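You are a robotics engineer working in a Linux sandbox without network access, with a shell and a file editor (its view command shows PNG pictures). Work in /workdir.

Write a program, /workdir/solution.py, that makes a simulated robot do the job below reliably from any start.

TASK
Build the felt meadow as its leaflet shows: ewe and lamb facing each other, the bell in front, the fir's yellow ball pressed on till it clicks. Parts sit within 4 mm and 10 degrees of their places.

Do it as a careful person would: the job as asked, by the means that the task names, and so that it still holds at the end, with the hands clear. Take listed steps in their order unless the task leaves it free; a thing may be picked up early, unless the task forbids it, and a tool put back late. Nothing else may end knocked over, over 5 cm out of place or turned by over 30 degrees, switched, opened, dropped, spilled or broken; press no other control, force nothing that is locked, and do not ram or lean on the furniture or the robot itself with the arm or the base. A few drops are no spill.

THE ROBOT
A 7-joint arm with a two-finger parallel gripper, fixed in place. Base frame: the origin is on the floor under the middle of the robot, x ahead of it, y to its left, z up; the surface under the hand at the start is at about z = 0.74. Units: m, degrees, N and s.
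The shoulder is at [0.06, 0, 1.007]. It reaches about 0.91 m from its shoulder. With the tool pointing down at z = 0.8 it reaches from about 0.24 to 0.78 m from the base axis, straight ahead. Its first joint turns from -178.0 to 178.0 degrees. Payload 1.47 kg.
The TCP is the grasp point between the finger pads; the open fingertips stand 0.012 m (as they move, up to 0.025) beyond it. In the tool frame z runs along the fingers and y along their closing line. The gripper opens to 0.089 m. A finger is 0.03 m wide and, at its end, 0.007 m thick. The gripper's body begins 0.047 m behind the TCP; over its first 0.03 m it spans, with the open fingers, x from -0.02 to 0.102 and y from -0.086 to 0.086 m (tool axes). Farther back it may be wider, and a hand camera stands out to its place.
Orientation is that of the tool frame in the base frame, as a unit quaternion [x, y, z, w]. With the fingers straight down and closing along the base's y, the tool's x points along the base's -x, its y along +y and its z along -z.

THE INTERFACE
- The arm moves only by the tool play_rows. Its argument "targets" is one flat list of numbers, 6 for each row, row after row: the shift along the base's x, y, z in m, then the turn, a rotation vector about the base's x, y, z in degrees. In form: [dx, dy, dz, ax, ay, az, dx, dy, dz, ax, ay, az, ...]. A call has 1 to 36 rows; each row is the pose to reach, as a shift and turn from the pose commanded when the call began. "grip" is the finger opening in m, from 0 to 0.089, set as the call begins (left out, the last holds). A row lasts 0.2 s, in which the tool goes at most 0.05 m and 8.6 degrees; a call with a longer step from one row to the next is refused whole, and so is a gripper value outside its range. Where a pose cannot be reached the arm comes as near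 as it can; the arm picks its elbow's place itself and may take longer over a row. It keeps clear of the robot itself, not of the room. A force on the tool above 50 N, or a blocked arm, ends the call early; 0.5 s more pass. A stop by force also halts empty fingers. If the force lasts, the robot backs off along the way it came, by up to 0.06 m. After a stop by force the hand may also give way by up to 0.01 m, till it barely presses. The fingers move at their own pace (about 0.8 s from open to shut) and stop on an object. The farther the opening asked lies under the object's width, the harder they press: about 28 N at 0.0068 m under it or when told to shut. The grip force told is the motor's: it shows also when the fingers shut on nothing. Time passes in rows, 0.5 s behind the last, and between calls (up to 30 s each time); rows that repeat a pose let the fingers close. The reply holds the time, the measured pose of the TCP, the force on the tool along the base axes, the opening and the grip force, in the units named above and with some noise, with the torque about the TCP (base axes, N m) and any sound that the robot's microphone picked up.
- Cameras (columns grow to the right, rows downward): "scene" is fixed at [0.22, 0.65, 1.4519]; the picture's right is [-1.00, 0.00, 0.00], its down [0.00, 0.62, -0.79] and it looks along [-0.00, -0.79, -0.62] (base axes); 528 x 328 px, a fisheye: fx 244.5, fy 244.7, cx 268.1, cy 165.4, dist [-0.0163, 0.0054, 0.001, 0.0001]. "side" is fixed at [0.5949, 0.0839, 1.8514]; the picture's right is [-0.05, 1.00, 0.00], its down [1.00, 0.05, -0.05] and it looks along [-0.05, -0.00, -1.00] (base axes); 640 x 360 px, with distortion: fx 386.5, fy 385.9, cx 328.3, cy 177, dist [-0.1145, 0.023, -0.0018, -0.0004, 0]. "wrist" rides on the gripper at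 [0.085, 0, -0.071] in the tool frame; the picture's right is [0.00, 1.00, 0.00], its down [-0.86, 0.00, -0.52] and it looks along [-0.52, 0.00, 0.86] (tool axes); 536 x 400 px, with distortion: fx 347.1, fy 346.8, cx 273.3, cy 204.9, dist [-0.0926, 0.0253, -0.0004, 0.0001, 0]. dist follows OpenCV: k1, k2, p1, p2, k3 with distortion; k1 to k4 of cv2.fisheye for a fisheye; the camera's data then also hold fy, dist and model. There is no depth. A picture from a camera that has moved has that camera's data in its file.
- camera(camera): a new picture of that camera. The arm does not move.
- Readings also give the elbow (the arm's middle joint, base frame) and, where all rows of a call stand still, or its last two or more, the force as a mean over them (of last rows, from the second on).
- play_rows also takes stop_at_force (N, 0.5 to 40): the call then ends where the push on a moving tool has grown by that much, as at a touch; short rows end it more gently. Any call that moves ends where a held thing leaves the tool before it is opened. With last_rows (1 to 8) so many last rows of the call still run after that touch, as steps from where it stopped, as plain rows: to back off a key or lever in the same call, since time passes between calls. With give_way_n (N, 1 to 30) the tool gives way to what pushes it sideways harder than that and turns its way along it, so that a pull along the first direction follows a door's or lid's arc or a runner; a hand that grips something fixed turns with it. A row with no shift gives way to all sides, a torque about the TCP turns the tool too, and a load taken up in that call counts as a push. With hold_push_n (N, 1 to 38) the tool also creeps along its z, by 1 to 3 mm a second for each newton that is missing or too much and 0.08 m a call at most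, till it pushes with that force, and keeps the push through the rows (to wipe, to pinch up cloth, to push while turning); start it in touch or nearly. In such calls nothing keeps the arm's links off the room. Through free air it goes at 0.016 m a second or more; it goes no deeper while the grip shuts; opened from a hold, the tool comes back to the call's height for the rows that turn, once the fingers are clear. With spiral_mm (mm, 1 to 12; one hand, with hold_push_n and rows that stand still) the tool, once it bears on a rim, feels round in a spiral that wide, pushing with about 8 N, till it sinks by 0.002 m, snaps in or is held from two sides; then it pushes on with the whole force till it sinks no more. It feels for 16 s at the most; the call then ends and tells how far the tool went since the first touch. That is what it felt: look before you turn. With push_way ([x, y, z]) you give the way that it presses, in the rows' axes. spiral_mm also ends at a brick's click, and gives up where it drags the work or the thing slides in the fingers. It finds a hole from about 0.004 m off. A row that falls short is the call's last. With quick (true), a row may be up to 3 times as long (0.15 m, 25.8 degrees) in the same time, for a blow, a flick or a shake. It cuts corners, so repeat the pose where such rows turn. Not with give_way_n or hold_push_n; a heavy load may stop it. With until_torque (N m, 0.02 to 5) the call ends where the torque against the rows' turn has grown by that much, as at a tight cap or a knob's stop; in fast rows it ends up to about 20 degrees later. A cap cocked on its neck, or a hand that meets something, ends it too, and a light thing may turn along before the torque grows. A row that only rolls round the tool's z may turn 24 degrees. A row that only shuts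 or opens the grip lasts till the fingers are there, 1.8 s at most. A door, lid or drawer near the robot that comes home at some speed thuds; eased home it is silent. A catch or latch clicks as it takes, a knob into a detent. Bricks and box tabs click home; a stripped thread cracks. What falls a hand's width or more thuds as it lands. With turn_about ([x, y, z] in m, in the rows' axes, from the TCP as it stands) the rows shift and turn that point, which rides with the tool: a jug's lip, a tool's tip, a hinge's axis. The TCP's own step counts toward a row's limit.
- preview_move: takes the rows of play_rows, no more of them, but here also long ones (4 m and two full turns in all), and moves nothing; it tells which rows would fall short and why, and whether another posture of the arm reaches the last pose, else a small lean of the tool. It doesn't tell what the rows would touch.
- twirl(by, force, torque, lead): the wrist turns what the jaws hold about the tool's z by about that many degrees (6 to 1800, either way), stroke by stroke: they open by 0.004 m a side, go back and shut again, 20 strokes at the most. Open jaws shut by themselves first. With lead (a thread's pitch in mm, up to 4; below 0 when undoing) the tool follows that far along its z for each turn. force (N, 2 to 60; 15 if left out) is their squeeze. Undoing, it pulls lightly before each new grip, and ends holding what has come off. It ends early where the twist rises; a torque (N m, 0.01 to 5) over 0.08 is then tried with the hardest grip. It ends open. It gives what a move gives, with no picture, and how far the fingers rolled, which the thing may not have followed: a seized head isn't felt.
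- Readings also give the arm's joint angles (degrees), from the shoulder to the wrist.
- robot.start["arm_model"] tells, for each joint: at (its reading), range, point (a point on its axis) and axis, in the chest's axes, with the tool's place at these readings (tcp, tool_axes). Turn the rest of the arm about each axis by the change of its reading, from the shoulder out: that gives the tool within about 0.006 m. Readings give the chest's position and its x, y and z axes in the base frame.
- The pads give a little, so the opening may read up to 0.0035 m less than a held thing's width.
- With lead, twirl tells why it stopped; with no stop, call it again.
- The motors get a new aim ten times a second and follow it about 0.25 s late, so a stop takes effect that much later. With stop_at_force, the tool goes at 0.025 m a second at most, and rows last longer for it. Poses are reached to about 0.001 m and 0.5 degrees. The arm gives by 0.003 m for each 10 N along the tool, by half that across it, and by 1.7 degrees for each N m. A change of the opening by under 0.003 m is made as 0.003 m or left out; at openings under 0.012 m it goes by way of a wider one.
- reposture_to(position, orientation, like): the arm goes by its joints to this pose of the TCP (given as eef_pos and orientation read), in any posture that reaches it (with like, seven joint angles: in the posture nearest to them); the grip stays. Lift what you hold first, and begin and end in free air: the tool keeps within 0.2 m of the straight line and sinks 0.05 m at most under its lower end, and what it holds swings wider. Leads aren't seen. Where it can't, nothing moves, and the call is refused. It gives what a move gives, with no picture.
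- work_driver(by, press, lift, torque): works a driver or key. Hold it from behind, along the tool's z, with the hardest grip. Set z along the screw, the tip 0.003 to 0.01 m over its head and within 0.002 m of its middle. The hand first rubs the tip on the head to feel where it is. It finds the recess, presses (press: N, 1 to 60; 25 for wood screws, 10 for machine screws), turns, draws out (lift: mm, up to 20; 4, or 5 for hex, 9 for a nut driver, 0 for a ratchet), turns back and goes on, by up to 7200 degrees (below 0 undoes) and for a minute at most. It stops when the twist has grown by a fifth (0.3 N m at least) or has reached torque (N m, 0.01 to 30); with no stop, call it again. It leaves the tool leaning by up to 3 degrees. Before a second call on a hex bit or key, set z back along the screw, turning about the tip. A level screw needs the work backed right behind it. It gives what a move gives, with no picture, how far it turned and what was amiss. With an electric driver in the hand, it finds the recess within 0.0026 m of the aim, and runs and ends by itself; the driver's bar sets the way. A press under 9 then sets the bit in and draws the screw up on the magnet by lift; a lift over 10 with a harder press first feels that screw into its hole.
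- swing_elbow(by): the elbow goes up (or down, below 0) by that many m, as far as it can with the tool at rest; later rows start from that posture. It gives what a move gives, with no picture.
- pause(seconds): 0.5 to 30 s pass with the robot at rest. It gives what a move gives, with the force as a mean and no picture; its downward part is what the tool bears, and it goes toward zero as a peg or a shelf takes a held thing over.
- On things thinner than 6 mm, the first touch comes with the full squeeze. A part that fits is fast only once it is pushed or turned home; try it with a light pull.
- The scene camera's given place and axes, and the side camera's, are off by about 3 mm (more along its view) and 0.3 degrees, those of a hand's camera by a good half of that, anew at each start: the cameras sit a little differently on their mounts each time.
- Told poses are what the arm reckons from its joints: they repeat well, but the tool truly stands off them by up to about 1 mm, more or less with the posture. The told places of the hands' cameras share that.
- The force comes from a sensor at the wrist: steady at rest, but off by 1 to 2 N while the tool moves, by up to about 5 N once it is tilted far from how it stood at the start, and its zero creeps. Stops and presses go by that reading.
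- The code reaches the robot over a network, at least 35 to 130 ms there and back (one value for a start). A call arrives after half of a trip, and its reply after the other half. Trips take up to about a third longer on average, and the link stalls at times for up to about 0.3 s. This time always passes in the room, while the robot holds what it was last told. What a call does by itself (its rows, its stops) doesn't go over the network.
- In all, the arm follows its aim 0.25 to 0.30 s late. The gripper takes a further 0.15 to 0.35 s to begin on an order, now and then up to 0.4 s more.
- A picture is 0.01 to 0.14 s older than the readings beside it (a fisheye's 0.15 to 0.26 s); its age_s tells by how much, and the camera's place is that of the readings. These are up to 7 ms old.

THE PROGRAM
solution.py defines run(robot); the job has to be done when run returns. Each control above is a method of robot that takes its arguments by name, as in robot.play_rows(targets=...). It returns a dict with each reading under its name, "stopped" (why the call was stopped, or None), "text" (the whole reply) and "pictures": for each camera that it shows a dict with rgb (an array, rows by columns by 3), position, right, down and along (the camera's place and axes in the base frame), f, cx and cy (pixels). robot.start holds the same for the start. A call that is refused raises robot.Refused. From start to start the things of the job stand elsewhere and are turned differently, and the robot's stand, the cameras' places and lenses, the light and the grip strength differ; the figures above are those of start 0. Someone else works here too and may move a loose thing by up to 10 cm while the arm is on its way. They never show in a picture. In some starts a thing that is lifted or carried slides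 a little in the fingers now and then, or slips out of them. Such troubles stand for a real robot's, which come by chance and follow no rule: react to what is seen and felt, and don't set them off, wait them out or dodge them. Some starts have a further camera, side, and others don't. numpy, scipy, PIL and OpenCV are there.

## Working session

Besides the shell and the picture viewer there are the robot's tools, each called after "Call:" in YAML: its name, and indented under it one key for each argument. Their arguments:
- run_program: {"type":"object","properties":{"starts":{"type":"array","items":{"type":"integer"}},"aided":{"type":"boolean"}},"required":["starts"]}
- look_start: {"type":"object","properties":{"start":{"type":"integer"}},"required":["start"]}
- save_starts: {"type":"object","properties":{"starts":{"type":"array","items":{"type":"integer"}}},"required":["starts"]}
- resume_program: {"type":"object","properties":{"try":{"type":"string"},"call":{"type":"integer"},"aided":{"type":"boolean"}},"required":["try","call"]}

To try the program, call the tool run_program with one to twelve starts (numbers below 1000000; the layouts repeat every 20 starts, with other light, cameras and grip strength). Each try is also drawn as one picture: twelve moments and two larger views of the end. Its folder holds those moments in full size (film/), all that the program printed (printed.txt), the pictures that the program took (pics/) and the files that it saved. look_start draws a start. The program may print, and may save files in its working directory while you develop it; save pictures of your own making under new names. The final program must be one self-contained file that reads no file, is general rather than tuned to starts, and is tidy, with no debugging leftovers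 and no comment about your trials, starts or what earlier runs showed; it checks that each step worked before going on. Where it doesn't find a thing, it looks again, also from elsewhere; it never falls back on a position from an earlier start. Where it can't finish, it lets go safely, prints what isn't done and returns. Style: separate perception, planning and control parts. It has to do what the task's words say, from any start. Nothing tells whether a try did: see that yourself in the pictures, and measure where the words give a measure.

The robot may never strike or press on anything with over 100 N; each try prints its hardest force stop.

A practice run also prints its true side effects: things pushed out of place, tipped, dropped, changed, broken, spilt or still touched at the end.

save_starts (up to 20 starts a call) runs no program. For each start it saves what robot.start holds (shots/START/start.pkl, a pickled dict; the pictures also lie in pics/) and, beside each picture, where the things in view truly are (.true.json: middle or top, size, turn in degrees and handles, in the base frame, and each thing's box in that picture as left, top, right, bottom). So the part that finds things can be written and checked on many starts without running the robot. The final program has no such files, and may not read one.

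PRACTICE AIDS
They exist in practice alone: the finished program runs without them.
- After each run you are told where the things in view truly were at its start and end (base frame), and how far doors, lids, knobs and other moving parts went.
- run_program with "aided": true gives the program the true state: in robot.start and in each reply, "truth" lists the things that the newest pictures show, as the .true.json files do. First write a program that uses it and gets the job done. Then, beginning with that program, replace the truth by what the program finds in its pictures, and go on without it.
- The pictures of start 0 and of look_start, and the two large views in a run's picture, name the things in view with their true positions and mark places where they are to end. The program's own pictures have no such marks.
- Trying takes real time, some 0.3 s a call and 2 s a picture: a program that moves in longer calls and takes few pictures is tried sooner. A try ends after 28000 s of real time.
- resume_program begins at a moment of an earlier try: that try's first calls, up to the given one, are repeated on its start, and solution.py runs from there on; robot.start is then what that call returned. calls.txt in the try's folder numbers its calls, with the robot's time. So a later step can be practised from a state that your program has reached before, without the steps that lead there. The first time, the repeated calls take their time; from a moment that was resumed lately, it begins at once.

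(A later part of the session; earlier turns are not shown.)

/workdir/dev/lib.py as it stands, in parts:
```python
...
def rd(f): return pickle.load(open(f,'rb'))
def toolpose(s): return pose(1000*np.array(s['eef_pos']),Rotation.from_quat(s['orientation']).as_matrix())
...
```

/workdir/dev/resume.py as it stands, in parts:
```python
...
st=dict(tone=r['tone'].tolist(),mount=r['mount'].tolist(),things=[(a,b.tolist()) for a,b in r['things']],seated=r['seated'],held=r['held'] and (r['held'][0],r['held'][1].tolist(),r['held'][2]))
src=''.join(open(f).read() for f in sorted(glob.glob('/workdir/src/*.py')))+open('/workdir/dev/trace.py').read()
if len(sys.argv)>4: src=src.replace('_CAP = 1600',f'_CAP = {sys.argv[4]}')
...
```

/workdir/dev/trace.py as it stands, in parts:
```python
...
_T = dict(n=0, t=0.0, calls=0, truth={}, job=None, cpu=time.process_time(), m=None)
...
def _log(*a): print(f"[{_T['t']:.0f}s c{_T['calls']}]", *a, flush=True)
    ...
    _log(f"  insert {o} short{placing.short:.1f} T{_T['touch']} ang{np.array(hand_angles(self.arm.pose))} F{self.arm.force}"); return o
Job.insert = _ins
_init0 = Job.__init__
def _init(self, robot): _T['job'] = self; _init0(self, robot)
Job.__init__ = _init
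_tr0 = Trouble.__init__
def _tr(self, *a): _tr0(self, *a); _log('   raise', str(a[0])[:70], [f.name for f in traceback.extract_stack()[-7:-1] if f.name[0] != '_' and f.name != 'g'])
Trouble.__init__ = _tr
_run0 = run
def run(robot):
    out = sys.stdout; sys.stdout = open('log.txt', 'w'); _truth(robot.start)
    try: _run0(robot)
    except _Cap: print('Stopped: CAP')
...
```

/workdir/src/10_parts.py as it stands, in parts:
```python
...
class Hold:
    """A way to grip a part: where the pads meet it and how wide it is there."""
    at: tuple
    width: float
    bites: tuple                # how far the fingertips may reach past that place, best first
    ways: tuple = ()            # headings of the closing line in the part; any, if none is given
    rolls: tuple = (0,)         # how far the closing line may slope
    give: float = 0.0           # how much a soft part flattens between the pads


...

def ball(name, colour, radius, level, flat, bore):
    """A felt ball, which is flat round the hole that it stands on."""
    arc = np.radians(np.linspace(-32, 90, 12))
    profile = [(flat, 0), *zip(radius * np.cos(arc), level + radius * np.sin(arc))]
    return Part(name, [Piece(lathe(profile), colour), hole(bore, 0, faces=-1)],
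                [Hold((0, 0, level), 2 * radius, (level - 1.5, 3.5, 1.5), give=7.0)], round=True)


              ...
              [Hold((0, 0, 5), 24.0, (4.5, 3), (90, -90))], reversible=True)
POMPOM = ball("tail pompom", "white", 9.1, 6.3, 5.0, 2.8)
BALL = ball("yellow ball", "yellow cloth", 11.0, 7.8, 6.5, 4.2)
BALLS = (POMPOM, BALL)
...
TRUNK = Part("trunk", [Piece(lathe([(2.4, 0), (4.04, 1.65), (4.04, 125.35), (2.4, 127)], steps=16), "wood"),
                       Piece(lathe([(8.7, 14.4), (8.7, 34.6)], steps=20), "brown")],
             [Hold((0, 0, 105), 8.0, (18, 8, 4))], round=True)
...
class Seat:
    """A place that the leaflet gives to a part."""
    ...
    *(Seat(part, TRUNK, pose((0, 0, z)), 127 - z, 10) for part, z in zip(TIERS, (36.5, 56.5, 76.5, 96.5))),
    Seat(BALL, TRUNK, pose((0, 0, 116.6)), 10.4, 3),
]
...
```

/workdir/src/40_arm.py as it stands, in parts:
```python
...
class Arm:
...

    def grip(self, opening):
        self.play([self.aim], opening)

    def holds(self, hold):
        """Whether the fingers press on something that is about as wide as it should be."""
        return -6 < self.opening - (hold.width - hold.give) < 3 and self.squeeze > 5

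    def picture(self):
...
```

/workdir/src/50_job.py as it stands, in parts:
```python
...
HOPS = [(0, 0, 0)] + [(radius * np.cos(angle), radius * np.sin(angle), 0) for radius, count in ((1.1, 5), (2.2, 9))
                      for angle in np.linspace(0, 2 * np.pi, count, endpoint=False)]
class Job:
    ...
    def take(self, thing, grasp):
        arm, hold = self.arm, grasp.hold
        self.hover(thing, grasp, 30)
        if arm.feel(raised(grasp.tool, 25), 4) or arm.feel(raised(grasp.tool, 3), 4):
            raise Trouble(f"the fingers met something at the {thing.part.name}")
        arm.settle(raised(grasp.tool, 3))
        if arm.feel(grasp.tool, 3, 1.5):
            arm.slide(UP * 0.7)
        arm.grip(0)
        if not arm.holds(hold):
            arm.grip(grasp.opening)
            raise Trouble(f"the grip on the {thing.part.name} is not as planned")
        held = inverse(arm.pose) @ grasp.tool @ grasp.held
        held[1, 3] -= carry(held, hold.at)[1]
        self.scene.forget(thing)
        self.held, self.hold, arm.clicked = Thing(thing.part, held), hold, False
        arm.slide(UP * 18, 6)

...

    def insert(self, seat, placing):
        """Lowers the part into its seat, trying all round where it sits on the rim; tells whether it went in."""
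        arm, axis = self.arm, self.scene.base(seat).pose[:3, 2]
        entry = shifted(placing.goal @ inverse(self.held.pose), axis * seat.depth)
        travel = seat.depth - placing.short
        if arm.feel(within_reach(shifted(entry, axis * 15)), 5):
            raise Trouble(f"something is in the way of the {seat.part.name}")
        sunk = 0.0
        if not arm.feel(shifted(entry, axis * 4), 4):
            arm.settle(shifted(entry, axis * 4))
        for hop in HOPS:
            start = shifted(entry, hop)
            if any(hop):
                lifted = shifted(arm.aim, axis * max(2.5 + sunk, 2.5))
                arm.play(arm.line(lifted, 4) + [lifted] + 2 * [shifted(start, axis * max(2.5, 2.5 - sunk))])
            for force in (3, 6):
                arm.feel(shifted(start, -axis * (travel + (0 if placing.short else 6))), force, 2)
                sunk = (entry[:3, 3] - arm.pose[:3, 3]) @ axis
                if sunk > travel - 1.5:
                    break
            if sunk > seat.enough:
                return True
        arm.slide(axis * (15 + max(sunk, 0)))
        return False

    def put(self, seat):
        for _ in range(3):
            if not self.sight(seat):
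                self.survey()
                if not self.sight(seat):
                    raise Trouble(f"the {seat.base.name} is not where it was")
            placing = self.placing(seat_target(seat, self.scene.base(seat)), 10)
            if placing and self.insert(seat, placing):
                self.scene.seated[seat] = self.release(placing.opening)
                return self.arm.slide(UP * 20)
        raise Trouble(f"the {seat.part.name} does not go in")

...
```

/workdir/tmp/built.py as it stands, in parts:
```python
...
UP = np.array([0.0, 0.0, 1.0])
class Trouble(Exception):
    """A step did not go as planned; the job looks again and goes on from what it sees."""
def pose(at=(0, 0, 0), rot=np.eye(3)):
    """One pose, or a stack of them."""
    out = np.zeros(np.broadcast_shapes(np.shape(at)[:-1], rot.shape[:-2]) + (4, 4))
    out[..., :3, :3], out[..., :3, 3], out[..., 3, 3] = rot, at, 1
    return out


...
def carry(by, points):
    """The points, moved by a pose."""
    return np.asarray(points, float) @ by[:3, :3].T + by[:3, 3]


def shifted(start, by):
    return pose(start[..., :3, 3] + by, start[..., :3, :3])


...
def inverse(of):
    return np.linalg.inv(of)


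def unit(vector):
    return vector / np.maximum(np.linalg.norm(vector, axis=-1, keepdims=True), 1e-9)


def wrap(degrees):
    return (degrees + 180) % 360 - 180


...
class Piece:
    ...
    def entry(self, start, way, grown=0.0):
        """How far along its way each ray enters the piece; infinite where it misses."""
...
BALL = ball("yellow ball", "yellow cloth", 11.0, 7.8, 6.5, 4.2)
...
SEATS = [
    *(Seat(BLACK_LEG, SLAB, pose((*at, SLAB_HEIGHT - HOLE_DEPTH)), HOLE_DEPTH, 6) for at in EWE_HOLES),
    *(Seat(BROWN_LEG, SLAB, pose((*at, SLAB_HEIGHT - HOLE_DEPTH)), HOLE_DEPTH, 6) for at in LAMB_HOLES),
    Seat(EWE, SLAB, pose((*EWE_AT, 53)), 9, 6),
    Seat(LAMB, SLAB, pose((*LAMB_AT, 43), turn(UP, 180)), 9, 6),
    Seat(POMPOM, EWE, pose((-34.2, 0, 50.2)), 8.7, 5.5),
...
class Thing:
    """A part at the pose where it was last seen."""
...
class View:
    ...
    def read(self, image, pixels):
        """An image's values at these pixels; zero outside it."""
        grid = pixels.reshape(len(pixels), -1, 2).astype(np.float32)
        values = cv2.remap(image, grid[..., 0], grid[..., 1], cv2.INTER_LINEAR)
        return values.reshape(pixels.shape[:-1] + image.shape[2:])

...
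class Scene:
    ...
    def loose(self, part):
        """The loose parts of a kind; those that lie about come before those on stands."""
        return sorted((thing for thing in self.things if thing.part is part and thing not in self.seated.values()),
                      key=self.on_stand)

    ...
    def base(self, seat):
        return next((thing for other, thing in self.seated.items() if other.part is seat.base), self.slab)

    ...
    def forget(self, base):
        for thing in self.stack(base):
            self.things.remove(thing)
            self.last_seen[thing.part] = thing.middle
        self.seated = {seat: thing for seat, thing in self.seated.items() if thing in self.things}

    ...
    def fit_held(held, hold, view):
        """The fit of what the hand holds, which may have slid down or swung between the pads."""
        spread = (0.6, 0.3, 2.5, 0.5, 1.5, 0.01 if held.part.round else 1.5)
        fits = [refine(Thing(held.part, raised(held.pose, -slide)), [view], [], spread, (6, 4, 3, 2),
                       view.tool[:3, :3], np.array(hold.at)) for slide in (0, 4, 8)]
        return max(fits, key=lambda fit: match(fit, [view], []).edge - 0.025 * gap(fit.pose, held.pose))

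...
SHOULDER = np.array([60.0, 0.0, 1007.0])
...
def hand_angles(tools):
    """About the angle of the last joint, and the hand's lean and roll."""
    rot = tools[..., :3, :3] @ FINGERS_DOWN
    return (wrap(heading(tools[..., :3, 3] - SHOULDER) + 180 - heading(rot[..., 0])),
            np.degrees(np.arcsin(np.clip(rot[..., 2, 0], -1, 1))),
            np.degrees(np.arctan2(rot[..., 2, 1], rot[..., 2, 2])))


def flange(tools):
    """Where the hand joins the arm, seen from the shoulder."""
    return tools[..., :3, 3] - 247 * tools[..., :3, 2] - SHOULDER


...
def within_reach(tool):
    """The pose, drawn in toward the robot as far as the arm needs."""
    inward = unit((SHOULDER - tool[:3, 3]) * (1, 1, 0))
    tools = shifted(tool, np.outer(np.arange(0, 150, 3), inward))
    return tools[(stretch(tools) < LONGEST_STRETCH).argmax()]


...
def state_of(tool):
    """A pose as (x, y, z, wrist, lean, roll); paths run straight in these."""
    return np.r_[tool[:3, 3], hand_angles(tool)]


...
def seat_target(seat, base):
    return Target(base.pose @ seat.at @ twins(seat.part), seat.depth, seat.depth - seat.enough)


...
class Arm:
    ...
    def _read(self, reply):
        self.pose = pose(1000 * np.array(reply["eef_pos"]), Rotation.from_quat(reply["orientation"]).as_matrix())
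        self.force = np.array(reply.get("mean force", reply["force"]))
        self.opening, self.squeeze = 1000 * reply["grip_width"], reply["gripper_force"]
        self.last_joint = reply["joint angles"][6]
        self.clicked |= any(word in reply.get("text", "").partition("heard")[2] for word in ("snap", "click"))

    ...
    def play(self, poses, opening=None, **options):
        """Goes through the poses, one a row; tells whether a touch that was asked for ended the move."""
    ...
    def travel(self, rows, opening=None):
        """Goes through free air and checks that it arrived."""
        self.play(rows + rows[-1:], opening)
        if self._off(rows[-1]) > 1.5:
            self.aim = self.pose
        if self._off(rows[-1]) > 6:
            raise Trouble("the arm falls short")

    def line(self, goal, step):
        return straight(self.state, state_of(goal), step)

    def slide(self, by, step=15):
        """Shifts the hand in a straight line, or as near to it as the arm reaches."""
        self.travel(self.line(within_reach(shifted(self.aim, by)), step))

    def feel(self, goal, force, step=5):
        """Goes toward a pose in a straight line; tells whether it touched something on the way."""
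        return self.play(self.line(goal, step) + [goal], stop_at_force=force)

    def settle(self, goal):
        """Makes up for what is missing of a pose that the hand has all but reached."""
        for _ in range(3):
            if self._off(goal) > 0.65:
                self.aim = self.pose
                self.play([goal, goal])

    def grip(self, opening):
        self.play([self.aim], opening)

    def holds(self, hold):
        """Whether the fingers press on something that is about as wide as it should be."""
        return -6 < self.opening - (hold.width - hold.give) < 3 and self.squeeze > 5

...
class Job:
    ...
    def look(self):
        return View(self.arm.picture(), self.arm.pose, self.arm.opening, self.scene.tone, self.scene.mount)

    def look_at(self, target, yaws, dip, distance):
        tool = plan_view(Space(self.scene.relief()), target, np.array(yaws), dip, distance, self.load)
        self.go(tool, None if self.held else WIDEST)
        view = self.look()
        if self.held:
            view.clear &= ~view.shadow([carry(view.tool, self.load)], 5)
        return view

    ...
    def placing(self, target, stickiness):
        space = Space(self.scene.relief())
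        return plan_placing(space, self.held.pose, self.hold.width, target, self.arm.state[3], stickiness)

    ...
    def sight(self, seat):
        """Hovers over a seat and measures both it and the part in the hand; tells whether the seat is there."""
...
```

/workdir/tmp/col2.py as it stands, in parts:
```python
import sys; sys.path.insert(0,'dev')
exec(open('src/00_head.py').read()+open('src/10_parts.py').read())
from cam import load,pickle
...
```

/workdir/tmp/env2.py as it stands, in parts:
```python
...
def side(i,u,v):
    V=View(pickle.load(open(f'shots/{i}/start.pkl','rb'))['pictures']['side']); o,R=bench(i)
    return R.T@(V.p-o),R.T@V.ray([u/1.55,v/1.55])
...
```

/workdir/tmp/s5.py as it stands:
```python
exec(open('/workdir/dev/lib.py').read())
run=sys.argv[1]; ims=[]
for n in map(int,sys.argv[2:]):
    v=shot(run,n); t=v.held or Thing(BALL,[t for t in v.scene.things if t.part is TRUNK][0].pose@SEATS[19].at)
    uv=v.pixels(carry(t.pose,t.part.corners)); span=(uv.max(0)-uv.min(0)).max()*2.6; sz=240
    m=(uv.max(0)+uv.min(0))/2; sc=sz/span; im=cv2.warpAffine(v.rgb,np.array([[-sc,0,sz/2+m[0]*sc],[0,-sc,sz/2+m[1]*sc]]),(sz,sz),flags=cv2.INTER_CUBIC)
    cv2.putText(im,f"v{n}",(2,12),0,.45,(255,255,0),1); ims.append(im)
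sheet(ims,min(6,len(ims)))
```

View /workdir/tmp/a.png

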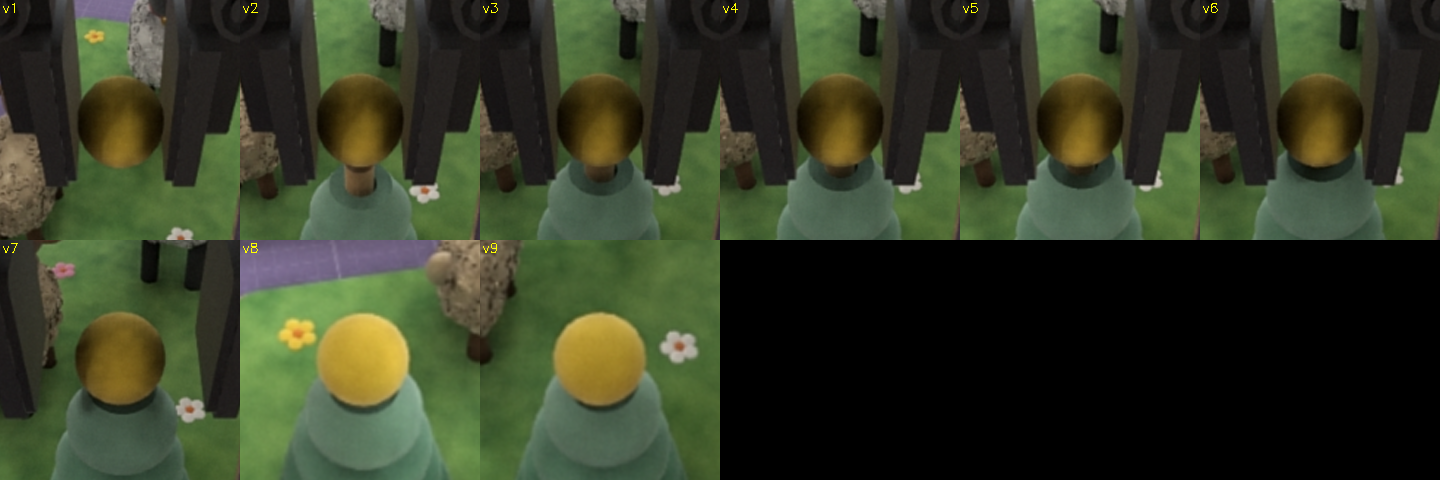

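```bash
cd /workdir && cat > tmp/e4.py <<'E'
seat=SEATS[19]; thing=scene.loose(BALL)[0]; hold=BALL.holds[0]
Arm.holds=lambda s,h: True
arm.grip(C); held=inverse(arm.pose)@thing.pose; held[1,3]-=carry(held,hold.at)[1]; scene.forget(thing); job.held,job.hold=Thing(BALL,held),hold
_log('grip',arm.opening,arm.squeeze); arm.slide(UP*18,6)
for off in OFFS:
    job.sight(seat); placing=job.placing(seat_target(seat,scene.base(seat)),10)
    axis=scene.base(seat).pose[:3,2]; entry=shifted(placing.goal@inverse(job.held.pose),axis*seat.depth); entry=shifted(entry,entry[:3,:3]@(off[0],off[1],0))
    arm.feel(shifted(entry,axis*15),5); arm.feel(shifted(entry,axis*4),4); arm.settle(shifted(entry,axis*4)); arm.play([arm.aim]*3); idle=arm.force; s=''
    for k in (1,2.5,4,6,8): 
        arm.play([shifted(entry,-axis*k)]*3); d=arm.pose[:3,3]-entry[:3,3]; f=arm.force-idle; s+=f" {-d@axis:.1f}:{f[2]:.1f}"
    _log('OFF',off,s,f"w{arm.opening:.1f}/{arm.squeeze}")
    v=job.look(); scene.fit_held(Thing(BALL,arm.pose@job.held.pose),hold,v)
    arm.slide(axis*20,5)
E
(echo "C=19.3; OFFS=[(0,0),(1.2,0),(-1.2,0),(0,1.2),(0,-1.2),(0,2.2),(0,-2.2),(2.2,0),(-2.2,0),(0,3.2)]"; cat tmp/e4.py) > tmp/e.py; python dev/resume.py 027_start14 4 tmp/e.py 2000
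```

```text
picture call None
```

Call:
resume_program:
  try: "027_start14"
  call: 509

```text
start 14: the program ran to its end; ended at 808 s after 38 calls; force stops 0; side effects: fm ball is still touched; picture: runs/029_start14/film.png
truly, at the start (base frame, m): meadow slab middle [0.566, 0.241, 0.761], turned -45.0 degrees; black leg middle [0.346, 0.248, 0.779], turned -45.0 degrees; black leg middle [0.377, 0.217, 0.779], turned -45.0 degrees; black leg middle [0.408, 0.186, 0.779], turned -45.0 degrees; black leg middle [0.439, 0.155, 0.779], turned -45.0 degrees; ewe body middle [0.384, 0.535, 0.785], turned 134.0 degrees; ewe head middle [0.257, 0.419, 0.763], turned 134.0 degrees; bell collar middle [0.4, 0.386, 0.76], turned -35.0 degrees; tail pompom middle [0.352, 0.313, 0.757], turned -108.0 degrees; brown leg middle [0.48, 0.114, 0.774], turned -45.0 degrees; brown leg middle [0.511, 0.083, 0.774], turned -45.0 degrees; brown leg middle [0.542, 0.052, 0.774], turned -45.0 degrees; brown leg middle [0.573, 0.021, 0.774], turned -45.0 degrees; lamb body middle [0.688, -0.098, 0.775], turned 122.0 degrees; lamb head middle [0.237, 0.331, 0.761], turned 137.0 degrees; fir trunk middle [0.672, 0.021, 0.816], turned -45.0 degrees
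truly, at the end (base frame, m): meadow slab middle [0.566, 0.241, 0.761], turned -45.0 degrees; black leg middle [0.523, 0.293, 0.785], turned -46.0 degrees; ewe body middle [0.516, 0.319, 0.838], turned -45.0 degrees; ewe head middle [0.541, 0.293, 0.877], turned -44.0 degrees; bell collar middle [0.538, 0.297, 0.859], turned -44.0 degrees; tail pompom middle [0.492, 0.343, 0.86], turned -137.0 degrees; brown leg middle [0.567, 0.168, 0.78], turned -32.0 degrees; brown leg middle [0.582, 0.182, 0.78], turned -34.0 degrees; lamb body middle [0.564, 0.186, 0.818], turned 135.0 degrees; lamb head middle [0.541, 0.209, 0.844], turned 135.0 degrees; fir trunk middle [0.671, 0.187, 0.822], turned -30.0 degrees; largest fir tier middle [0.67, 0.187, 0.805], turned -23.0 degrees; large fir tier middle [0.671, 0.187, 0.825], turned -99.0 degrees; small fir tier middle [0.672, 0.187, 0.845], turned -118.0 degrees; smallest fir tier middle [0.672, 0.187, 0.865], turned -98.0 degrees; felt top ball middle [0.67, 0.186, 0.897], turned -101.0 degrees
truly, parts that move: red buttons drawer slides from 0 (shut) to 129 (open) mm: 0 at the start, 0 to 0 on the way, 0 at the end; red beads drawer slides from 0 (shut) to 129 (open) mm: 0 at the start, 0 to 0 on the way, 0 at the end; red thread drawer slides from 0 (shut) to 129 (open) mm: 0 at the start, 0 to 0 on the way, 0 at the end; red bobbins drawer slides from 0 (shut) to 129 (open) mm: 0 at the start, 0 to 0 on the way, 0 at the end
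[808s c38] END cpu 1
```

```bash
cd /workdir && cat runs/029_start14/log.txt | sed -e 's/ \+/ /g' | cut -c1-130
```

```text
[765s c1] grip 20.0 2.3
[769s c4] v1 held d[-0.4 -0.1 0.9] r[ 0. -0.2 0. ] m0.88/0.79/0.85 
[769s c4] v1 base d[ 0.2 -1.1 0. ] r[0.5 0.1 0. ] m0.19/0.98/0.97
[783s c15] OFF (0, 0) 1.1:-0.0 2.1:0.1 4.4:0.1 6.1:0.1 8.1:0.0 w20.0/2.5
[783s c16] v2 held d[ 0.1 -0.1 -0.2] r[-0. -0.4 0. ] m0.88/0.78/0.83 
[786s c19] v3 held d[-0.3 -0.1 0.3] r[ 0. -0.3 -0. ] m0.88/0.81/0.89 
[786s c19] v3 base d[-0.2 -0.1 0. ] r[ 0. -0.1 -0. ] m0.19/0.98/0.98
[797s c28] OFF (1.2, 0) 0.7:-0.1 2.4:-0.0 2.8:1.3 5.5:1.1 7.5:0.8 w20.0/1.4
[797s c29] v4 held d[ 0.1 -0. -0.8] r[-0. -0.4 0. ] m0.87/0.84/0.74 
[800s c32] v5 held d[-0.1 -0.2 -0.8] r[ 0. -0.4 -0. ] m0.86/0.85/0.89 
[800s c32] v5 base d[0.3 0.1 0. ] r[-0.1 0.2 -0. ] m0.19/0.98/0.97
[808s c38] STOP stopped in row 3: the held thing left the tool; the commanded pose is now the measured one [669.9 186.2 911.4] [-0
[808s c38] raise stopped in row 3: the held thing left the tool; the commanded pose is ['<module>', 'run', '<module>', 'play']
Traceback (most recent call last):
 File "solution.py", line 1988, in run
 try: _run0(robot)
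 ~~~~~^^^^^^^
 File "solution.py", line 2001, in _run0
 exec('C=19.3; OFFS=[(0,0),(1.2,0),(-1.2,0),(0,1.2),(0,-1.2),(0,2.2),(0,-2.2),(2.2,0),(-2.2,0),(0,3.2)]\nseat=SEATS[19]; thing=sce
 ~~~~^^^^^^^^^^^^^^^^^^^^^^^^^^^^^^^^^^^^^^^^^^^^^^^^^^^^^^^^^^^^^^^^^^^^^^^^^^^^^^^^^^^^^^^^^^^^^^^^^^^^^^^^^^^^^^^^^^^^^^^^^^^^^
 File "<string>", line 11, in <module>
 File "solution.py", line 1922, in _play
 return _play0(self, poses, *a, **k)
 File "solution.py", line 1460, in play
 raise (Dropped if "left the tool" in stopped else Trouble)(stopped)
<run_path>.Dropped: stopped in row 3: the held thing left the tool; the commanded pose is now the measured one
[808s c38] END cpu 1
```

```bash
cd /workdir && python tmp/s5.py 029_start14 1 2 3 4 5; ls runs/029_start14/film runs/029_start14; python - <<'E'
import cv2
a=cv2.imread('/workdir/tmp/a.png'); import glob
f=sorted(glob.glob('/workdir/runs/029_start14/film/*')); print([(x,cv2.imread(x).shape) for x in f[-3:]])
E
```

```text
runs/029_start14:
calls.txt
film
film.png
log.txt
pics
printed.txt
solution.py
v001.pkl
v002.pkl
v003.pkl
v004.pkl
v005.pkl

runs/029_start14/film:
00_763s.png
01_763s.png
02_763s.png
03_804s.png
04_804s.png
05_804s.png
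06_804s.png
07_804s.png
08_804s.png
09_808s.png
10_808s.png
11_808s.png
[('/workdir/runs/029_start14/film/09_808s.png', (400, 640, 3)), ('/workdir/runs/029_start14/film/10_808s.png', (400, 640, 3)), ('/workdir/runs/029_start14/film/11_808s.png', (400, 640, 3))]
```

View /workdir/tmp/a.png

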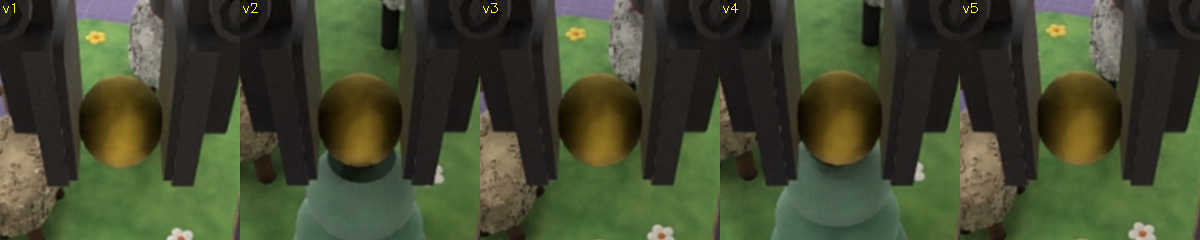

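```bash
cd /workdir && cat > tmp/e5.py <<'E'
seat=SEATS[19]; thing=scene.loose(BALL)[0]; hold=BALL.holds[0]
Arm.holds=lambda s,h: True
arm.grip(C); held=inverse(arm.pose)@thing.pose; held[1,3]-=carry(held,hold.at)[1]; scene.forget(thing); job.held,job.hold=Thing(BALL,held.copy()),hold
_log('grip',arm.opening,arm.squeeze); arm.slide(UP*18,6)
for off in OFFS:
    job.sight(seat); job.held.pose=held.copy(); placing=job.placing(seat_target(seat,scene.base(seat)),10)
    axis=scene.base(seat).pose[:3,2]; entry0=shifted(placing.goal@inverse(job.held.pose),axis*seat.depth); entry=shifted(entry0,entry0[:3,:3]@(off[0],off[1],0))
    arm.travel(arm.line(shifted(entry,axis*12),15)); arm.travel(arm.line(shifted(entry,axis*3),4)); arm.settle(shifted(entry,axis*3)); arm.play([arm.aim]*4); idle=arm.force; s=''
    for k in np.arange(0,4.6,0.5): 
        arm.play([shifted(entry,-axis*k)]*2); d=arm.pose[:3,3]-entry0[:3,3]; f=arm.force-idle; s+=f" {-d@axis:.1f}:{f[2]:.1f}"
        if f[2]>0.45: break
    _log('OFF',off,(d@entry[:3,:3])[:2],s,'F',f@entry[:3,:3],f"w{arm.opening:.1f}")
    arm.slide(axis*20,5)
E
(echo "C=20.3; OFFS=[(0,0),(.5,0),(-.5,0),(1,0),(-1,0),(0,.6),(0,-.6),(0,1.2),(0,-1.2),(1.5,0),(-1.5,0),(2,0),(-2,0),(0,2),(0,-2),(0,0)]"; cat tmp/e5.py) > tmp/e.py; python dev/resume.py 027_start14 4 tmp/e.py 2000
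```

```text
picture call None
```

Call:
resume_program:
  try: "027_start14"
  call: 509

```text
start 14: the program ran to its end; ended at 1038 s after 258 calls; force stops 0; side effects: fm ball is still touched; picture: runs/030_start14/film.png
truly, at the start (base frame, m): meadow slab middle [0.566, 0.241, 0.761], turned -45.0 degrees; black leg middle [0.346, 0.248, 0.779], turned -45.0 degrees; black leg middle [0.377, 0.217, 0.779], turned -45.0 degrees; black leg middle [0.408, 0.186, 0.779], turned -45.0 degrees; black leg middle [0.439, 0.155, 0.779], turned -45.0 degrees; ewe body middle [0.384, 0.535, 0.785], turned 134.0 degrees; ewe head middle [0.257, 0.419, 0.763], turned 134.0 degrees; bell collar middle [0.4, 0.386, 0.76], turned -35.0 degrees; tail pompom middle [0.352, 0.313, 0.757], turned -108.0 degrees; brown leg middle [0.48, 0.114, 0.774], turned -45.0 degrees; brown leg middle [0.511, 0.083, 0.774], turned -45.0 degrees; brown leg middle [0.542, 0.052, 0.774], turned -45.0 degrees; brown leg middle [0.573, 0.021, 0.774], turned -45.0 degrees; lamb body middle [0.688, -0.098, 0.775], turned 122.0 degrees; lamb head middle [0.237, 0.331, 0.761], turned 137.0 degrees; fir trunk middle [0.672, 0.021, 0.816], turned -45.0 degrees
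truly, at the end (base frame, m): meadow slab middle [0.566, 0.241, 0.761], turned -45.0 degrees; black leg middle [0.523, 0.293, 0.785], turned -46.0 degrees; ewe body middle [0.516, 0.319, 0.838], turned -45.0 degrees; ewe head middle [0.541, 0.293, 0.877], turned -44.0 degrees; bell collar middle [0.538, 0.297, 0.859], turned -44.0 degrees; tail pompom middle [0.492, 0.343, 0.86], turned -137.0 degrees; brown leg middle [0.567, 0.168, 0.78], turned -32.0 degrees; brown leg middle [0.582, 0.182, 0.78], turned -34.0 degrees; lamb body middle [0.564, 0.186, 0.818], turned 135.0 degrees; lamb head middle [0.541, 0.209, 0.844], turned 135.0 degrees; fir trunk middle [0.67, 0.187, 0.823], turned -31.0 degrees; largest fir tier middle [0.67, 0.187, 0.805], turned -24.0 degrees; large fir tier middle [0.671, 0.187, 0.825], turned -101.0 degrees; small fir tier middle [0.671, 0.187, 0.845], turned -119.0 degrees; smallest fir tier middle [0.671, 0.187, 0.865], turned -100.0 degrees; felt top ball middle [0.672, 0.187, 0.913], turned -107.0 degrees
truly, parts that move: red buttons drawer slides from 0 (shut) to 129 (open) mm: 0 at the start, 0 to 0 on the way, 0 at the end; red beads drawer slides from 0 (shut) to 129 (open) mm: 0 at the start, 0 to 0 on the way, 0 at the end; red thread drawer slides from 0 (shut) to 129 (open) mm: 0 at the start, 0 to 0 on the way, 0 at the end; red bobbins drawer slides from 0 (shut) to 129 (open) mm: 0 at the start, 0 to 0 on the way, 0 at the end
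[1038s c258] END cpu 6
```

```bash
cd /workdir && cat runs/030_start14/log.txt | sed -e 's/ \+/ /g' -e 's/^\[[^]]*\]//' | grep -v "^ *\(File\|[~^]\|exec\)" | sed -e 's/ r\[.*//' | cut -c1-170 | paste -sd' ' | sed 's/ w[0-9.]* /&\n/g'
```

```text
 grip 20.299999999999997 1.3  v1 held d[-0.4 -0.1 1. ]  v1 base d[ 0. -1.1 0. ]  OFF (0, 0) [0.1 0.2] 0.3:0.5 F [-0.2 0.1 -0.5] w20.3 
 v2 held d[-0.3 -0.1 1. ]  v2 base d[ 0.2 -0.2 0. ]  OFF (0.5, 0) [0.8 0.4] -0.3:-0.1 1.0:0.0 0.8:0.0 2.0:0.0 1.8:0.0 2.7:0.2 2.6:0.1 4.0:0.2 3.8:0.2 4.7:0.0 F [ 0.2 0.3 -0. ] w20.3 
 v3 held d[-0.3 -0.2 0.9]  v3 base d[ 1.4 -0.9 -0. ]  OFF (-0.5, 0) [-0.3 -0.3] -0.6:0.0 0.5:0.0 0.4:0.0 1.3:0.0 1.2:0.0 2.5:-0.1 2.4:0.2 3.5:-0.1 3.4:-0.3 4.6:-0.1 F [ 0. -0.1 0.1] w20.3 
 v4 held d[-0.3 -0.1 1. ]  v4 base d[0.3 0.3 0. ]  OFF (1, 0) [ 1. -0.2] -0.2:-0.1 0.6:0.1 0.5:0.2 1.5:0.0 1.4:0.1 2.5:0.0 2.4:0.0 3.6:0.0 3.5:0.3 4.7:0.1 F [ 0.1 0.1 -0.1] w20.3 
 v5 held d[-0.3 -0.1 1. ]  v5 base d[-1.9 0.8 0. ]  OFF (-1, 0) [-0.1 -0.5] -0.2:-0.1 -0.3:0.0 0.6:-0.2 0.5:-0.1 1.7:-0.1 1.6:-0.1 2.9:0.0 2.8:-0.1 3.9:-0.1 3.7:-0.1 F [0.3 0.2 0.1] w20.3 
 v6 held d[-0.3 -0.2 0.9]  v6 base d[ 0.8 0.1 -0. ]  OFF (0, 0.6) [0.2 0.8] 0.3:-0.1 1.5:0.0 1.3:-0.3 2.2:-0.1 2.1:-0.2 3.2:-0.2 3.1:-0.3 4.3:-0.2 4.1:-0.1 5.3:0.0 F [ 0.1 -0.2 -0. ] w20.3 
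 v7 held d[-0.3 -0.1 0.9]  v7 base d[ 0.4 -1.3 -0. ]  OFF (0, -0.6) [-0.1 -0.6] 0.9:0.1 0.7:0.3 1.8:0.0 1.7:0.1 2.8:0.0 2.6:-0.1 3.7:0.0 3.5:0.0 4.8:0.1 4.6:0.2 F [ 0.3 0.2 -0.2] w20.3 
 v8 held d[-0.3 -0.1 0.9]  v8 base d[ 1.1 0.3 -0. ]  OFF (0, 1.2) [0.6 0.9] 0.7:0.0 0.6:0.0 1.5:-0.2 1.4:0.0 2.6:-0.1 2.5:-0.2 3.6:-0.1 3.5:0.0 4.8:-0.1 4.7:-0.2 F [ 0. -0.2 0.1] w20.3 
 v9 held d[-0.3 -0.1 0.9]  v9 base d[ 0.6 -1.5 -0. ]  OFF (0, -1.2) [ 0.2 -1.4] -0.1:-0.1 -0.2:-0.1 0.8:0.1 0.7:-0.1 1.8:0.1 1.7:0.2 2.8:-0.0 2.7:0.2 3.8:-0.0 3.7:0.4 F [-0.2 -0.1 -0.4] w20.3 
 v10 held d[-0.2 -0.1 0.8]  v10 base d[ 1.6 1. -0. ]  OFF (1.5, 0) [ 1.8 -0. ] 0.1:0.1 -0.1:-0.1 1.0:0.1 0.8:0.3 1.7:0.8 F [ 0.2 -0. -0.9] w20.3 
 v11 held d[-0.2 -0.1 0.8]  v11 base d[-4.3 1.5 0.1]  OFF (-1.5, 0) [-0.8 -0.1] -0.2:-0.1 -0.0:-0.1 0.9:-0.1 1.8:-0.4 1.6:-0.3 2.9:-0.2 2.7:-0.3 3.9:-0.0 3.7:-0.2 4.8:-0.2 F [-0.1 0.1 0.2] w20.3 
 v12 held d[-0.1 -0.1 0.7]  v12 base d[-0.3 -0. 0. ]  OFF (2, 0) [1.8 0.1] -0.1:-0.0 -0.4:-0.0 0.7:-0.1 0.5:-0.2 2.0:0.1 1.8:-0.2 2.7:-0.2 2.5:-0.3 3.8:-0.1 3.6:-0.2 F [-0.1 0.1 0.2] w20.3 
 v13 held d[-0.1 -0.3 0.5]  v13 base d[ 1.3 -0.9 -0. ]  OFF (-2, 0) [-1.5 0.5] -0.1:-0.0 -0.2:-0.1 0.9:-0.1 0.8:0.1 1.8:0.1 1.7:0.2 2.8:-0.2 2.7:0.1 3.7:-0.0 3.6:-0.0 F [-0.1 0.1 0. ] w20.3 
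 v14 held d[-0.3 -0.1 0.8]  v14 base d[-1.1 0.7 0. ]  OFF (0, 2) [-0.1 2.3] -0.6:-0.2 0.5:0.0 0.4:-0.1 1.7:0.0 1.6:0.3 2.4:0.0 2.3:-0.1 3.4:0.0 3.3:0.1 4.5:0.1 F [ 0.2 -0. -0.1] w20.3 
 v15 held d[-0.3 -0. 0.9]  v15 base d[0.2 0.4 0. ]  OFF (0, -2) [ 0.6 -1.4] -0.4:0.1 -0.5:0.1 0.9:0.0 0.8:0.2 1.9:0.1 1.8:0.2 2.8:0.4 2.7:0.2 3.7:-0.1 3.6:0.2 F [-0.1 -0. -0.2] w20.3 
 v16 held d[-0.1 -0.1 0.7]  v16 base d[ 0.9 1. -0. ]  OFF (0, 0) [0.2 0.5] -0.6:0.0 0.3:-0.2 0.2:0.2 1.2:-0.2 1.0:0.0 2.3:0.1 2.1:0.2 3.4:0.1 3.2:0.0 4.6:0.2 F [-0.1 -0.2 -0.2] w20.3 
 END cpu 6
```

```bash
cd /workdir && cp -r src tmp/src_before_031 && python - <<'E'
import re
def sub(f,a,b):
    s=open(f).read(); assert s.count(a)==1,(f,a,s.count(a)); open(f,'w').write(s.replace(a,b))
P='src/10_parts.py'
sub(P,"    give: float = 0.0           # how much a soft part flattens between the pads\n",
      "    shut: float = 0.0           # the opening to ask for: a firm grip would squash a soft part and its hole\n")
sub(P,"def ball(name, colour, radius, level, flat, bore):","def ball(name, colour, radius, level, flat, bore, shut):")
sub(P,"(level - 1.5, 3.5, 1.5), give=7.0)]","(level - 1.5, 3.5, 1.5), shut=shut)]")
sub(P,'9.1, 6.3, 5.0, 2.8)','9.1, 6.3, 5.0, 2.8, 14.3)')
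sub(P,'11.0, 7.8, 6.5, 4.2)','11.0, 7.8, 6.5, 4.2, 20.2)')
A='src/40_arm.py'
sub(A,'''        return -6 < self.opening - (hold.width - hold.give) < 3 and self.squeeze > 5
''','''        if hold.shut and self.squeeze < 0.5:
            self.rest()
        return -6 < self.opening - hold.width < 3 and self.squeeze > (0.3 if hold.shut else 5)
''')
sub(A,'''    def grip(self, opening):''','''    def rest(self, at=None):
        """Stands still at a pose close by, and gives the force there."""
        self.play(3 * [self.aim if at is None else at])
        return self.force

    def grip(self, opening):''')
J='src/50_job.py'
sub(J,"        arm.grip(0)\n        if not arm.holds","        arm.grip(hold.shut)\n        if not arm.holds")
sub(J,'''    def insert(self, seat, placing):
        """Lowers the part into its seat, trying all round where it sits on the rim; tells whether it went in."""
        arm, axis = self.arm, self.scene.base(seat).pose[:3, 2]
        entry = shifted(placing.goal @ inverse(self.held.pose), axis * seat.depth)
        travel = seat.depth - placing.short
        if arm.feel(within_reach(shifted(entry, axis * 15)), 5):
            raise Trouble(f"something is in the way of the {seat.part.name}")
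        sunk = 0.0
        if not arm.feel(shifted(entry, axis * 4), 4):
            arm.settle(shifted(entry, axis * 4))
        for hop in HOPS:
''','''    def line_up(self, entry, axis):
        """Brings the part in the hand to just above its seat."""
        arm = self.arm
        if arm.feel(within_reach(shifted(entry, axis * 15)), 5):
            raise Trouble(f"something is in the way of the {self.held.part.name}")
        if not arm.feel(shifted(entry, axis * 4), 4):
            arm.settle(shifted(entry, axis * 4))

    def ease_on(self, seat, placing):
        """Lowers the lightly held ball over the trunk, step by step; tells whether it met nothing.
        A leaning trunk gives way only toward upright, so the ball is aimed a little to that side."""
        arm, axis = self.arm, self.scene.base(seat).pose[:3, 2]
        entry = shifted(placing.goal @ inverse(self.held.pose), axis * seat.depth - 0.3 * TRUNK.height * axis * (1, 1, 0))
        self.line_up(entry, axis)
        idle = arm.rest()
        for depth in np.minimum((1, 2, 3, 4, 5.5, 8), seat.depth - placing.short):
            if (arm.rest(shifted(entry, -axis * depth)) - idle) @ axis > 0.6:
                arm.slide(axis * (15 + depth), 5)
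                return False
        return True

    def insert(self, seat, placing):
        """Lowers the part into its seat, trying all round where it sits on the rim; tells whether it went in."""
        arm, axis = self.arm, self.scene.base(seat).pose[:3, 2]
        entry = shifted(placing.goal @ inverse(self.held.pose), axis * seat.depth)
        travel, sunk = seat.depth - placing.short, 0.0
        self.line_up(entry, axis)
        for hop in HOPS:
''')
sub(J,"            if placing and self.insert(seat, placing):","            if placing and (self.ease_on if seat.part is BALL else self.insert)(seat, placing):")
sub(P,"Seat(BALL, TRUNK, pose((0, 0, 116.6)), 10.4, 3)","Seat(BALL, TRUNK, pose((0, 0, 116.6)), 10.4, 6)")
T='dev/trace.py'
sub(T,"Job.insert = _ins\n",'''Job.insert = _ins
_rest0 = Arm.rest
def _rest(self, at=None):
    o = _rest0(self, at); _T.setdefault('touch', []).append(round(float(o[2]), 1)); return o
Arm.rest = _rest
_ease0 = Job.ease_on
def _ease(self, seat, placing):
    _T['touch'] = []; o = _ease0(self, seat, placing)
    _log(f"  ease {o} short{placing.short:.1f} F{_T['touch']} lean{self.scene.base(seat).pose[:2, 2] * 127} w{self.arm.opening:.1f}"); return o
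Job.ease_on = _ease
''')
E
head -8 runs/023_start8/log.txt | cut -c1-220; head -12 runs/023_start8/calls.txt; python - <<'E'
exec(open('/workdir/dev/lib.py').read())
import glob
for f in sorted(glob.glob('/workdir/runs/023_start8/v*.pkl')):
    r=rd(f); s=r['state']; print(f[-8:],s['eef_pos'],s['joint angles'],state_of(toolpose(s)),r['where'][-3:])
for f in sorted(glob.glob('/workdir/runs/022_start8/v*.pkl'))[:8]:
    r=rd(f); s=r['state']; print(f[-8:],s['eef_pos'],s['joint angles'],state_of(toolpose(s)),r['where'][-3:])
s=rd('/workdir/shots/8/start.pkl'); print([ (j['range']) for j in s['arm_model']['joints']] if 'joints' in s['arm_model'] else s['arm_model'])
E
```

```text
[15s c10]    raise the arm falls short ['survey', 'scan', 'look_at', 'go', 'travel']
Stopped: the arm falls short
Not done: trunk, yellow ball
[15s c10] END cpu 0
1 1.2 s play_rows
2 6.4 s play_rows
3 6.5 s camera
4 8.9 s play_rows
5 9.0 s camera
6 10.7 s play_rows
7 10.8 s camera
8 13.3 s play_rows
9 13.4 s camera
10 15.0 s play_rows
v001.pkl [0.4712, 0.1498, 1.2134] [45.7, -31.8, -17.5, 117.2, -15.3, 60.8, 11.5] [ 471.2   149.8  1213.4     0.    -33.18   -0.17] ['run', 'build', 'find_board']
v002.pkl [0.6232, 0.0603, 1.0252] [75.8, 12.9, -81.9, 111.9, 46.3, 53.6, -73.3] [ 623.2    60.3  1025.2   -39.15  -30.99   -0.16] ['scan', 'look_at', 'look']
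v003.pkl [0.5159, 0.1648, 1.0247] [124.0, 36.2, -121.4, 130.5, 62.6, 59.4, -71.1] [ 515.9   164.8  1024.7   -25.21  -31.21    0.15] ['scan', 'look_at', 'look']
v004.pkl [0.3948, 0.2849, 1.0253] [117.9, 96.1, -130.6, 138.7, 92.1, 107.0, -59.2] [ 394.8   284.9  1025.3    -5.14  -31.23    0.28] ['scan', 'look_at', 'look']
v001.pkl [0.4713, 0.1498, 1.2132] [47.0, -32.1, -18.4, 117.1, -16.1, 61.0, 12.1] [ 471.3   149.8  1213.2    -0.04  -33.16   -0.04] ['run', 'build', 'find_board']
v002.pkl [0.6234, 0.0582, 1.0246] [73.1, 8.9, -77.3, 112.7, 41.7, 50.5, -70.5] [ 623.4    58.2  1024.6   -39.19  -30.96    0.17] ['scan', 'look_at', 'look']
v003.pkl [0.5163, 0.1642, 1.0246] [61.1, -22.9, -42.8, 135.6, -1.8, 33.5, -27.2] [ 516.3   164.2  1024.6   -25.39  -31.31   -0.04] ['scan', 'look_at', 'look']
v004.pkl [0.3956, 0.284, 1.0242] [55.2, -29.0, -15.2, 146.3, -9.1, 30.8, 1.2] [ 395.6   284.   1024.2    -4.86  -31.28    0.04] ['scan', 'look_at', 'look']
v005.pkl [0.2751, 0.4042, 1.0242] [57.4, -23.4, 7.0, 141.9, -13.5, 32.2, 28.6] [ 275.1   404.2  1024.2    16.48  -31.27    0.16] ['scan', 'look_at', 'look']
v006.pkl [0.1551, 0.5239, 1.0249] [56.7, -6.2, 28.0, 122.9, -26.0, 40.9, 56.5] [ 155.1   523.9  1024.9    34.46  -31.22    0.19] ['scan', 'look_at', 'look']
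v007.pkl [0.4865, 0.3304, 0.9681] [33.5, 10.8, 8.9, 104.9, -13.8, 61.8, 78.2] [486.5  330.4  968.1   67.45 -10.94   0.07] ['round_the_slab', 'look_at', 'look']
v008.pkl [0.4518, 0.3411, 0.9707] [32.0, -4.7, 8.5, 130.1, 4.7, 31.5, -8.2] [451.8  341.1  970.7   -4.36 -23.22   0.09] ['round_the_slab', 'look_at', 'look']
{'at': [91.76, -43.74, -61.82, 120.01, -37.83, 85.63, -138.31], 'range': [[-175.0, 175.0], [-116.0, 118.0], [-175.0, 175.0], [-3.0, 181.0], [-175.0, 175.0], [-95.0, 178.0], [-175.0, 175.0]], 'point': [[0.06, 0.0, 0.0], [0.06, 0.0, 0.0], [0.0662, -0.2025, 0.2117], [0.1119, -0.1832, 0.2288], [0.4017, 0.0123, 0.2631], [0.4017, 0.0123, 0.2631], [0.4583, 0.0626, 0.1659]], 'axis': [[0.0, 0.0, 1.0], [-0.9995, -0.0308, 0.0], [0.0213, -0.6911, 0.7225], [-0.4917, 0.622, 0.6094], [0.7432, 0.6644, -0.0785], [-0.6666, 0.7454, -0.0025], [0.0, -0.0034, -1.0]], 'slides': [False, False, False, False, False, False, False], 'tcp': [0.4583, 0.0621, 0.0161], 'tool_axes': [[-1.0, -0.0021, 0.0], [-0.0021, 1.0, -0.0034], [0.0, -0.0034, -1.0]]}
```

```bash
cd /workdir && python - <<'E'
exec(open('/workdir/dev/lib.py').read())
def swivel(s):
    t=toolpose(s); end=flange(t); e=np.array(s['elbow'])*1000-SHOULDER; a=unit(end); up=unit(UP-a*(a@UP)); p=e-a*(a@e)
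    return np.degrees(np.arctan2(np.cross(up,p)@a,up@p)), e[2]
for run in sorted(glob.glob('/workdir/runs/02[023]_*')):
    S=[rd(f)['state'] for f in sorted(glob.glob(run+'/v*.pkl'))]
    w=np.array([swivel(s) for s in S]); d=np.array([s['joint angles'][6]-hand_angles(toolpose(s))[0] for s in S])
    print(run[-11:],len(S),'first',w[:4,0].round(),'rest range',w[4:,0].min().round() if len(S)>4 else '',w[4:,0].max().round() if len(S)>4 else '','min z',w[:,1].min().round(),'wrist diff',abs(wrap(d)).max().round(), 'j6',min(s['joint angles'][5] for s in S))
E
```

```text
020_start11 62 first [  1. -10.  -3.   0.] rest range -2.0 21.0 min z 157.0 wrist diff 24.0 j6 28.7
020_start16 89 first [-7. -4. -0. -3.] rest range -45.0 46.0 min z 128.0 wrist diff 36.0 j6 20.1
/020_start2 63 first [ 12. -16.  -2.   3.] rest range -11.0 26.0 min z 84.0 wrist diff 29.0 j6 28.1
020_start29 68 first [-19. -29.  -9.   3.] rest range -35.0 47.0 min z 196.0 wrist diff 35.0 j6 6.8
/020_start4 98 first [ 0. -3.  9.  1.] rest range -58.0 21.0 min z 115.0 wrist diff 41.0 j6 34.4
020_start69 64 first [ -2. -10.   6.  22.] rest range -30.0 28.0 min z 211.0 wrist diff 20.0 j6 16.5
/022_start0 169 first [  8. -10.  10.  20.] rest range -57.0 105.0 min z 8.0 wrist diff 56.0 j6 34.5
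/022_start1 107 first [ -2. -12.  -2.   2.] rest range -49.0 37.0 min z 58.0 wrist diff 31.0 j6 31.6
022_start10 67 first [-6. -3.  5. -4.] rest range -29.0 34.0 min z 206.0 wrist diff 27.0 j6 34.0
022_start13 250 first [ 14. -27. -12.   3.] rest range -71.0 55.0 min z 33.0 wrist diff 41.0 j6 19.3
022_start14 129 first [  6. -20.  -2.   8.] rest range -83.0 55.0 min z 42.0 wrist diff 29.0 j6 31.0
022_start15 102 first [ -1. -10.  -3.  -0.] rest range -44.0 58.0 min z 49.0 wrist diff 26.0 j6 11.5
022_start17 109 first [-1.  2.  8. -5.] rest range -38.0 61.0 min z 113.0 wrist diff 40.0 j6 32.8
022_start18 86 first [-7. -9.  1.  1.] rest range -33.0 104.0 min z -21.0 wrist diff 77.0 j6 10.7
/022_start3 136 first [  5.  -3. -16. -14.] rest range -26.0 66.0 min z 154.0 wrist diff 40.0 j6 24.9
/022_start5 90 first [ -0. -11.  -2.   1.] rest range -30.0 28.0 min z 74.0 wrist diff 25.0 j6 12.9
/022_start7 95 first [-6. -6. -1. -2.] rest range -11.0 71.0 min z 45.0 wrist diff 39.0 j6 15.4
/022_start8 77 first [ 16. -11.  18.   9.] rest range -20.0 16.0 min z 130.0 wrist diff 31.0 j6 -19.3
/023_start0 58 first [  8. -10.  10.  20.] rest range -81.0 25.0 min z 34.0 wrist diff 39.0 j6 18.5
/023_start1 58 first [ -2. -12.  -2.   2.] rest range -24.0 79.0 min z 77.0 wrist diff 147.0 j6 -47.0
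023_start10 84 first [-6. -3.  5. -4.] rest range -29.0 52.0 min z 199.0 wrist diff 75.0 j6 25.0
023_start14 55 first [  5. -21.  -2.   8.] rest range -13.0 17.0 min z 146.0 wrist diff 29.0 j6 31.0
023_start15 44 first [ -1. -10.  -3.  -0.] rest range -64.0 49.0 min z 110.0 wrist diff 140.0 j6 -81.9
023_start17 61 first [-1.  2.  8. -5.] rest range -34.0 9.0 min z 238.0 wrist diff 41.0 j6 22.9
023_start18 24 first [-7. -9.  1.  1.] rest range -33.0 55.0 min z 149.0 wrist diff 27.0 j6 37.9
/023_start2 140 first [ 11. -16.  -2.   3.] rest range -63.0 47.0 min z 135.0 wrist diff 39.0 j6 20.1
/023_start3 56 first [  5.  -3. -16. -14.] rest range -26.0 57.0 min z 166.0 wrist diff 47.0 j6 31.6
/023_start8 4 first [  15.  -15.  -35. -101.] rest range   min z 3.0 wrist diff 54.0 j6 53.6
```

```bash
cd /workdir && cat > tmp/e.py <<'E'
def sw():
    s=_T['reply']; end=flange(arm.pose); e=np.array(s['elbow'])*1000-SHOULDER; a=unit(end); up=unit(UP-a*(a@UP)); p=e-a*(a@e)
    _log(round(np.degrees(np.arctan2(np.cross(up,p)@a,up@p))), s['joint angles'], s['elbow'], arm.pose[:3,3], s['text'][:150].replace('\n','|'))
sw()
for k in range(3):
    try: arm._read(robot.swing_elbow(by=0.3))
    except robot.Refused as e: _log('refused',e)
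    sw()
for x in (-170,-340,0,320,0,-340):
    try: job.look_at(carry(scene.board.pose,(x,-10,9)),[job.ahead],90,380)
    except Trouble: pass
    sw()
E
python dev/resume.py 023_start8 4 tmp/e.py 2000
```

```text
picture call None
```

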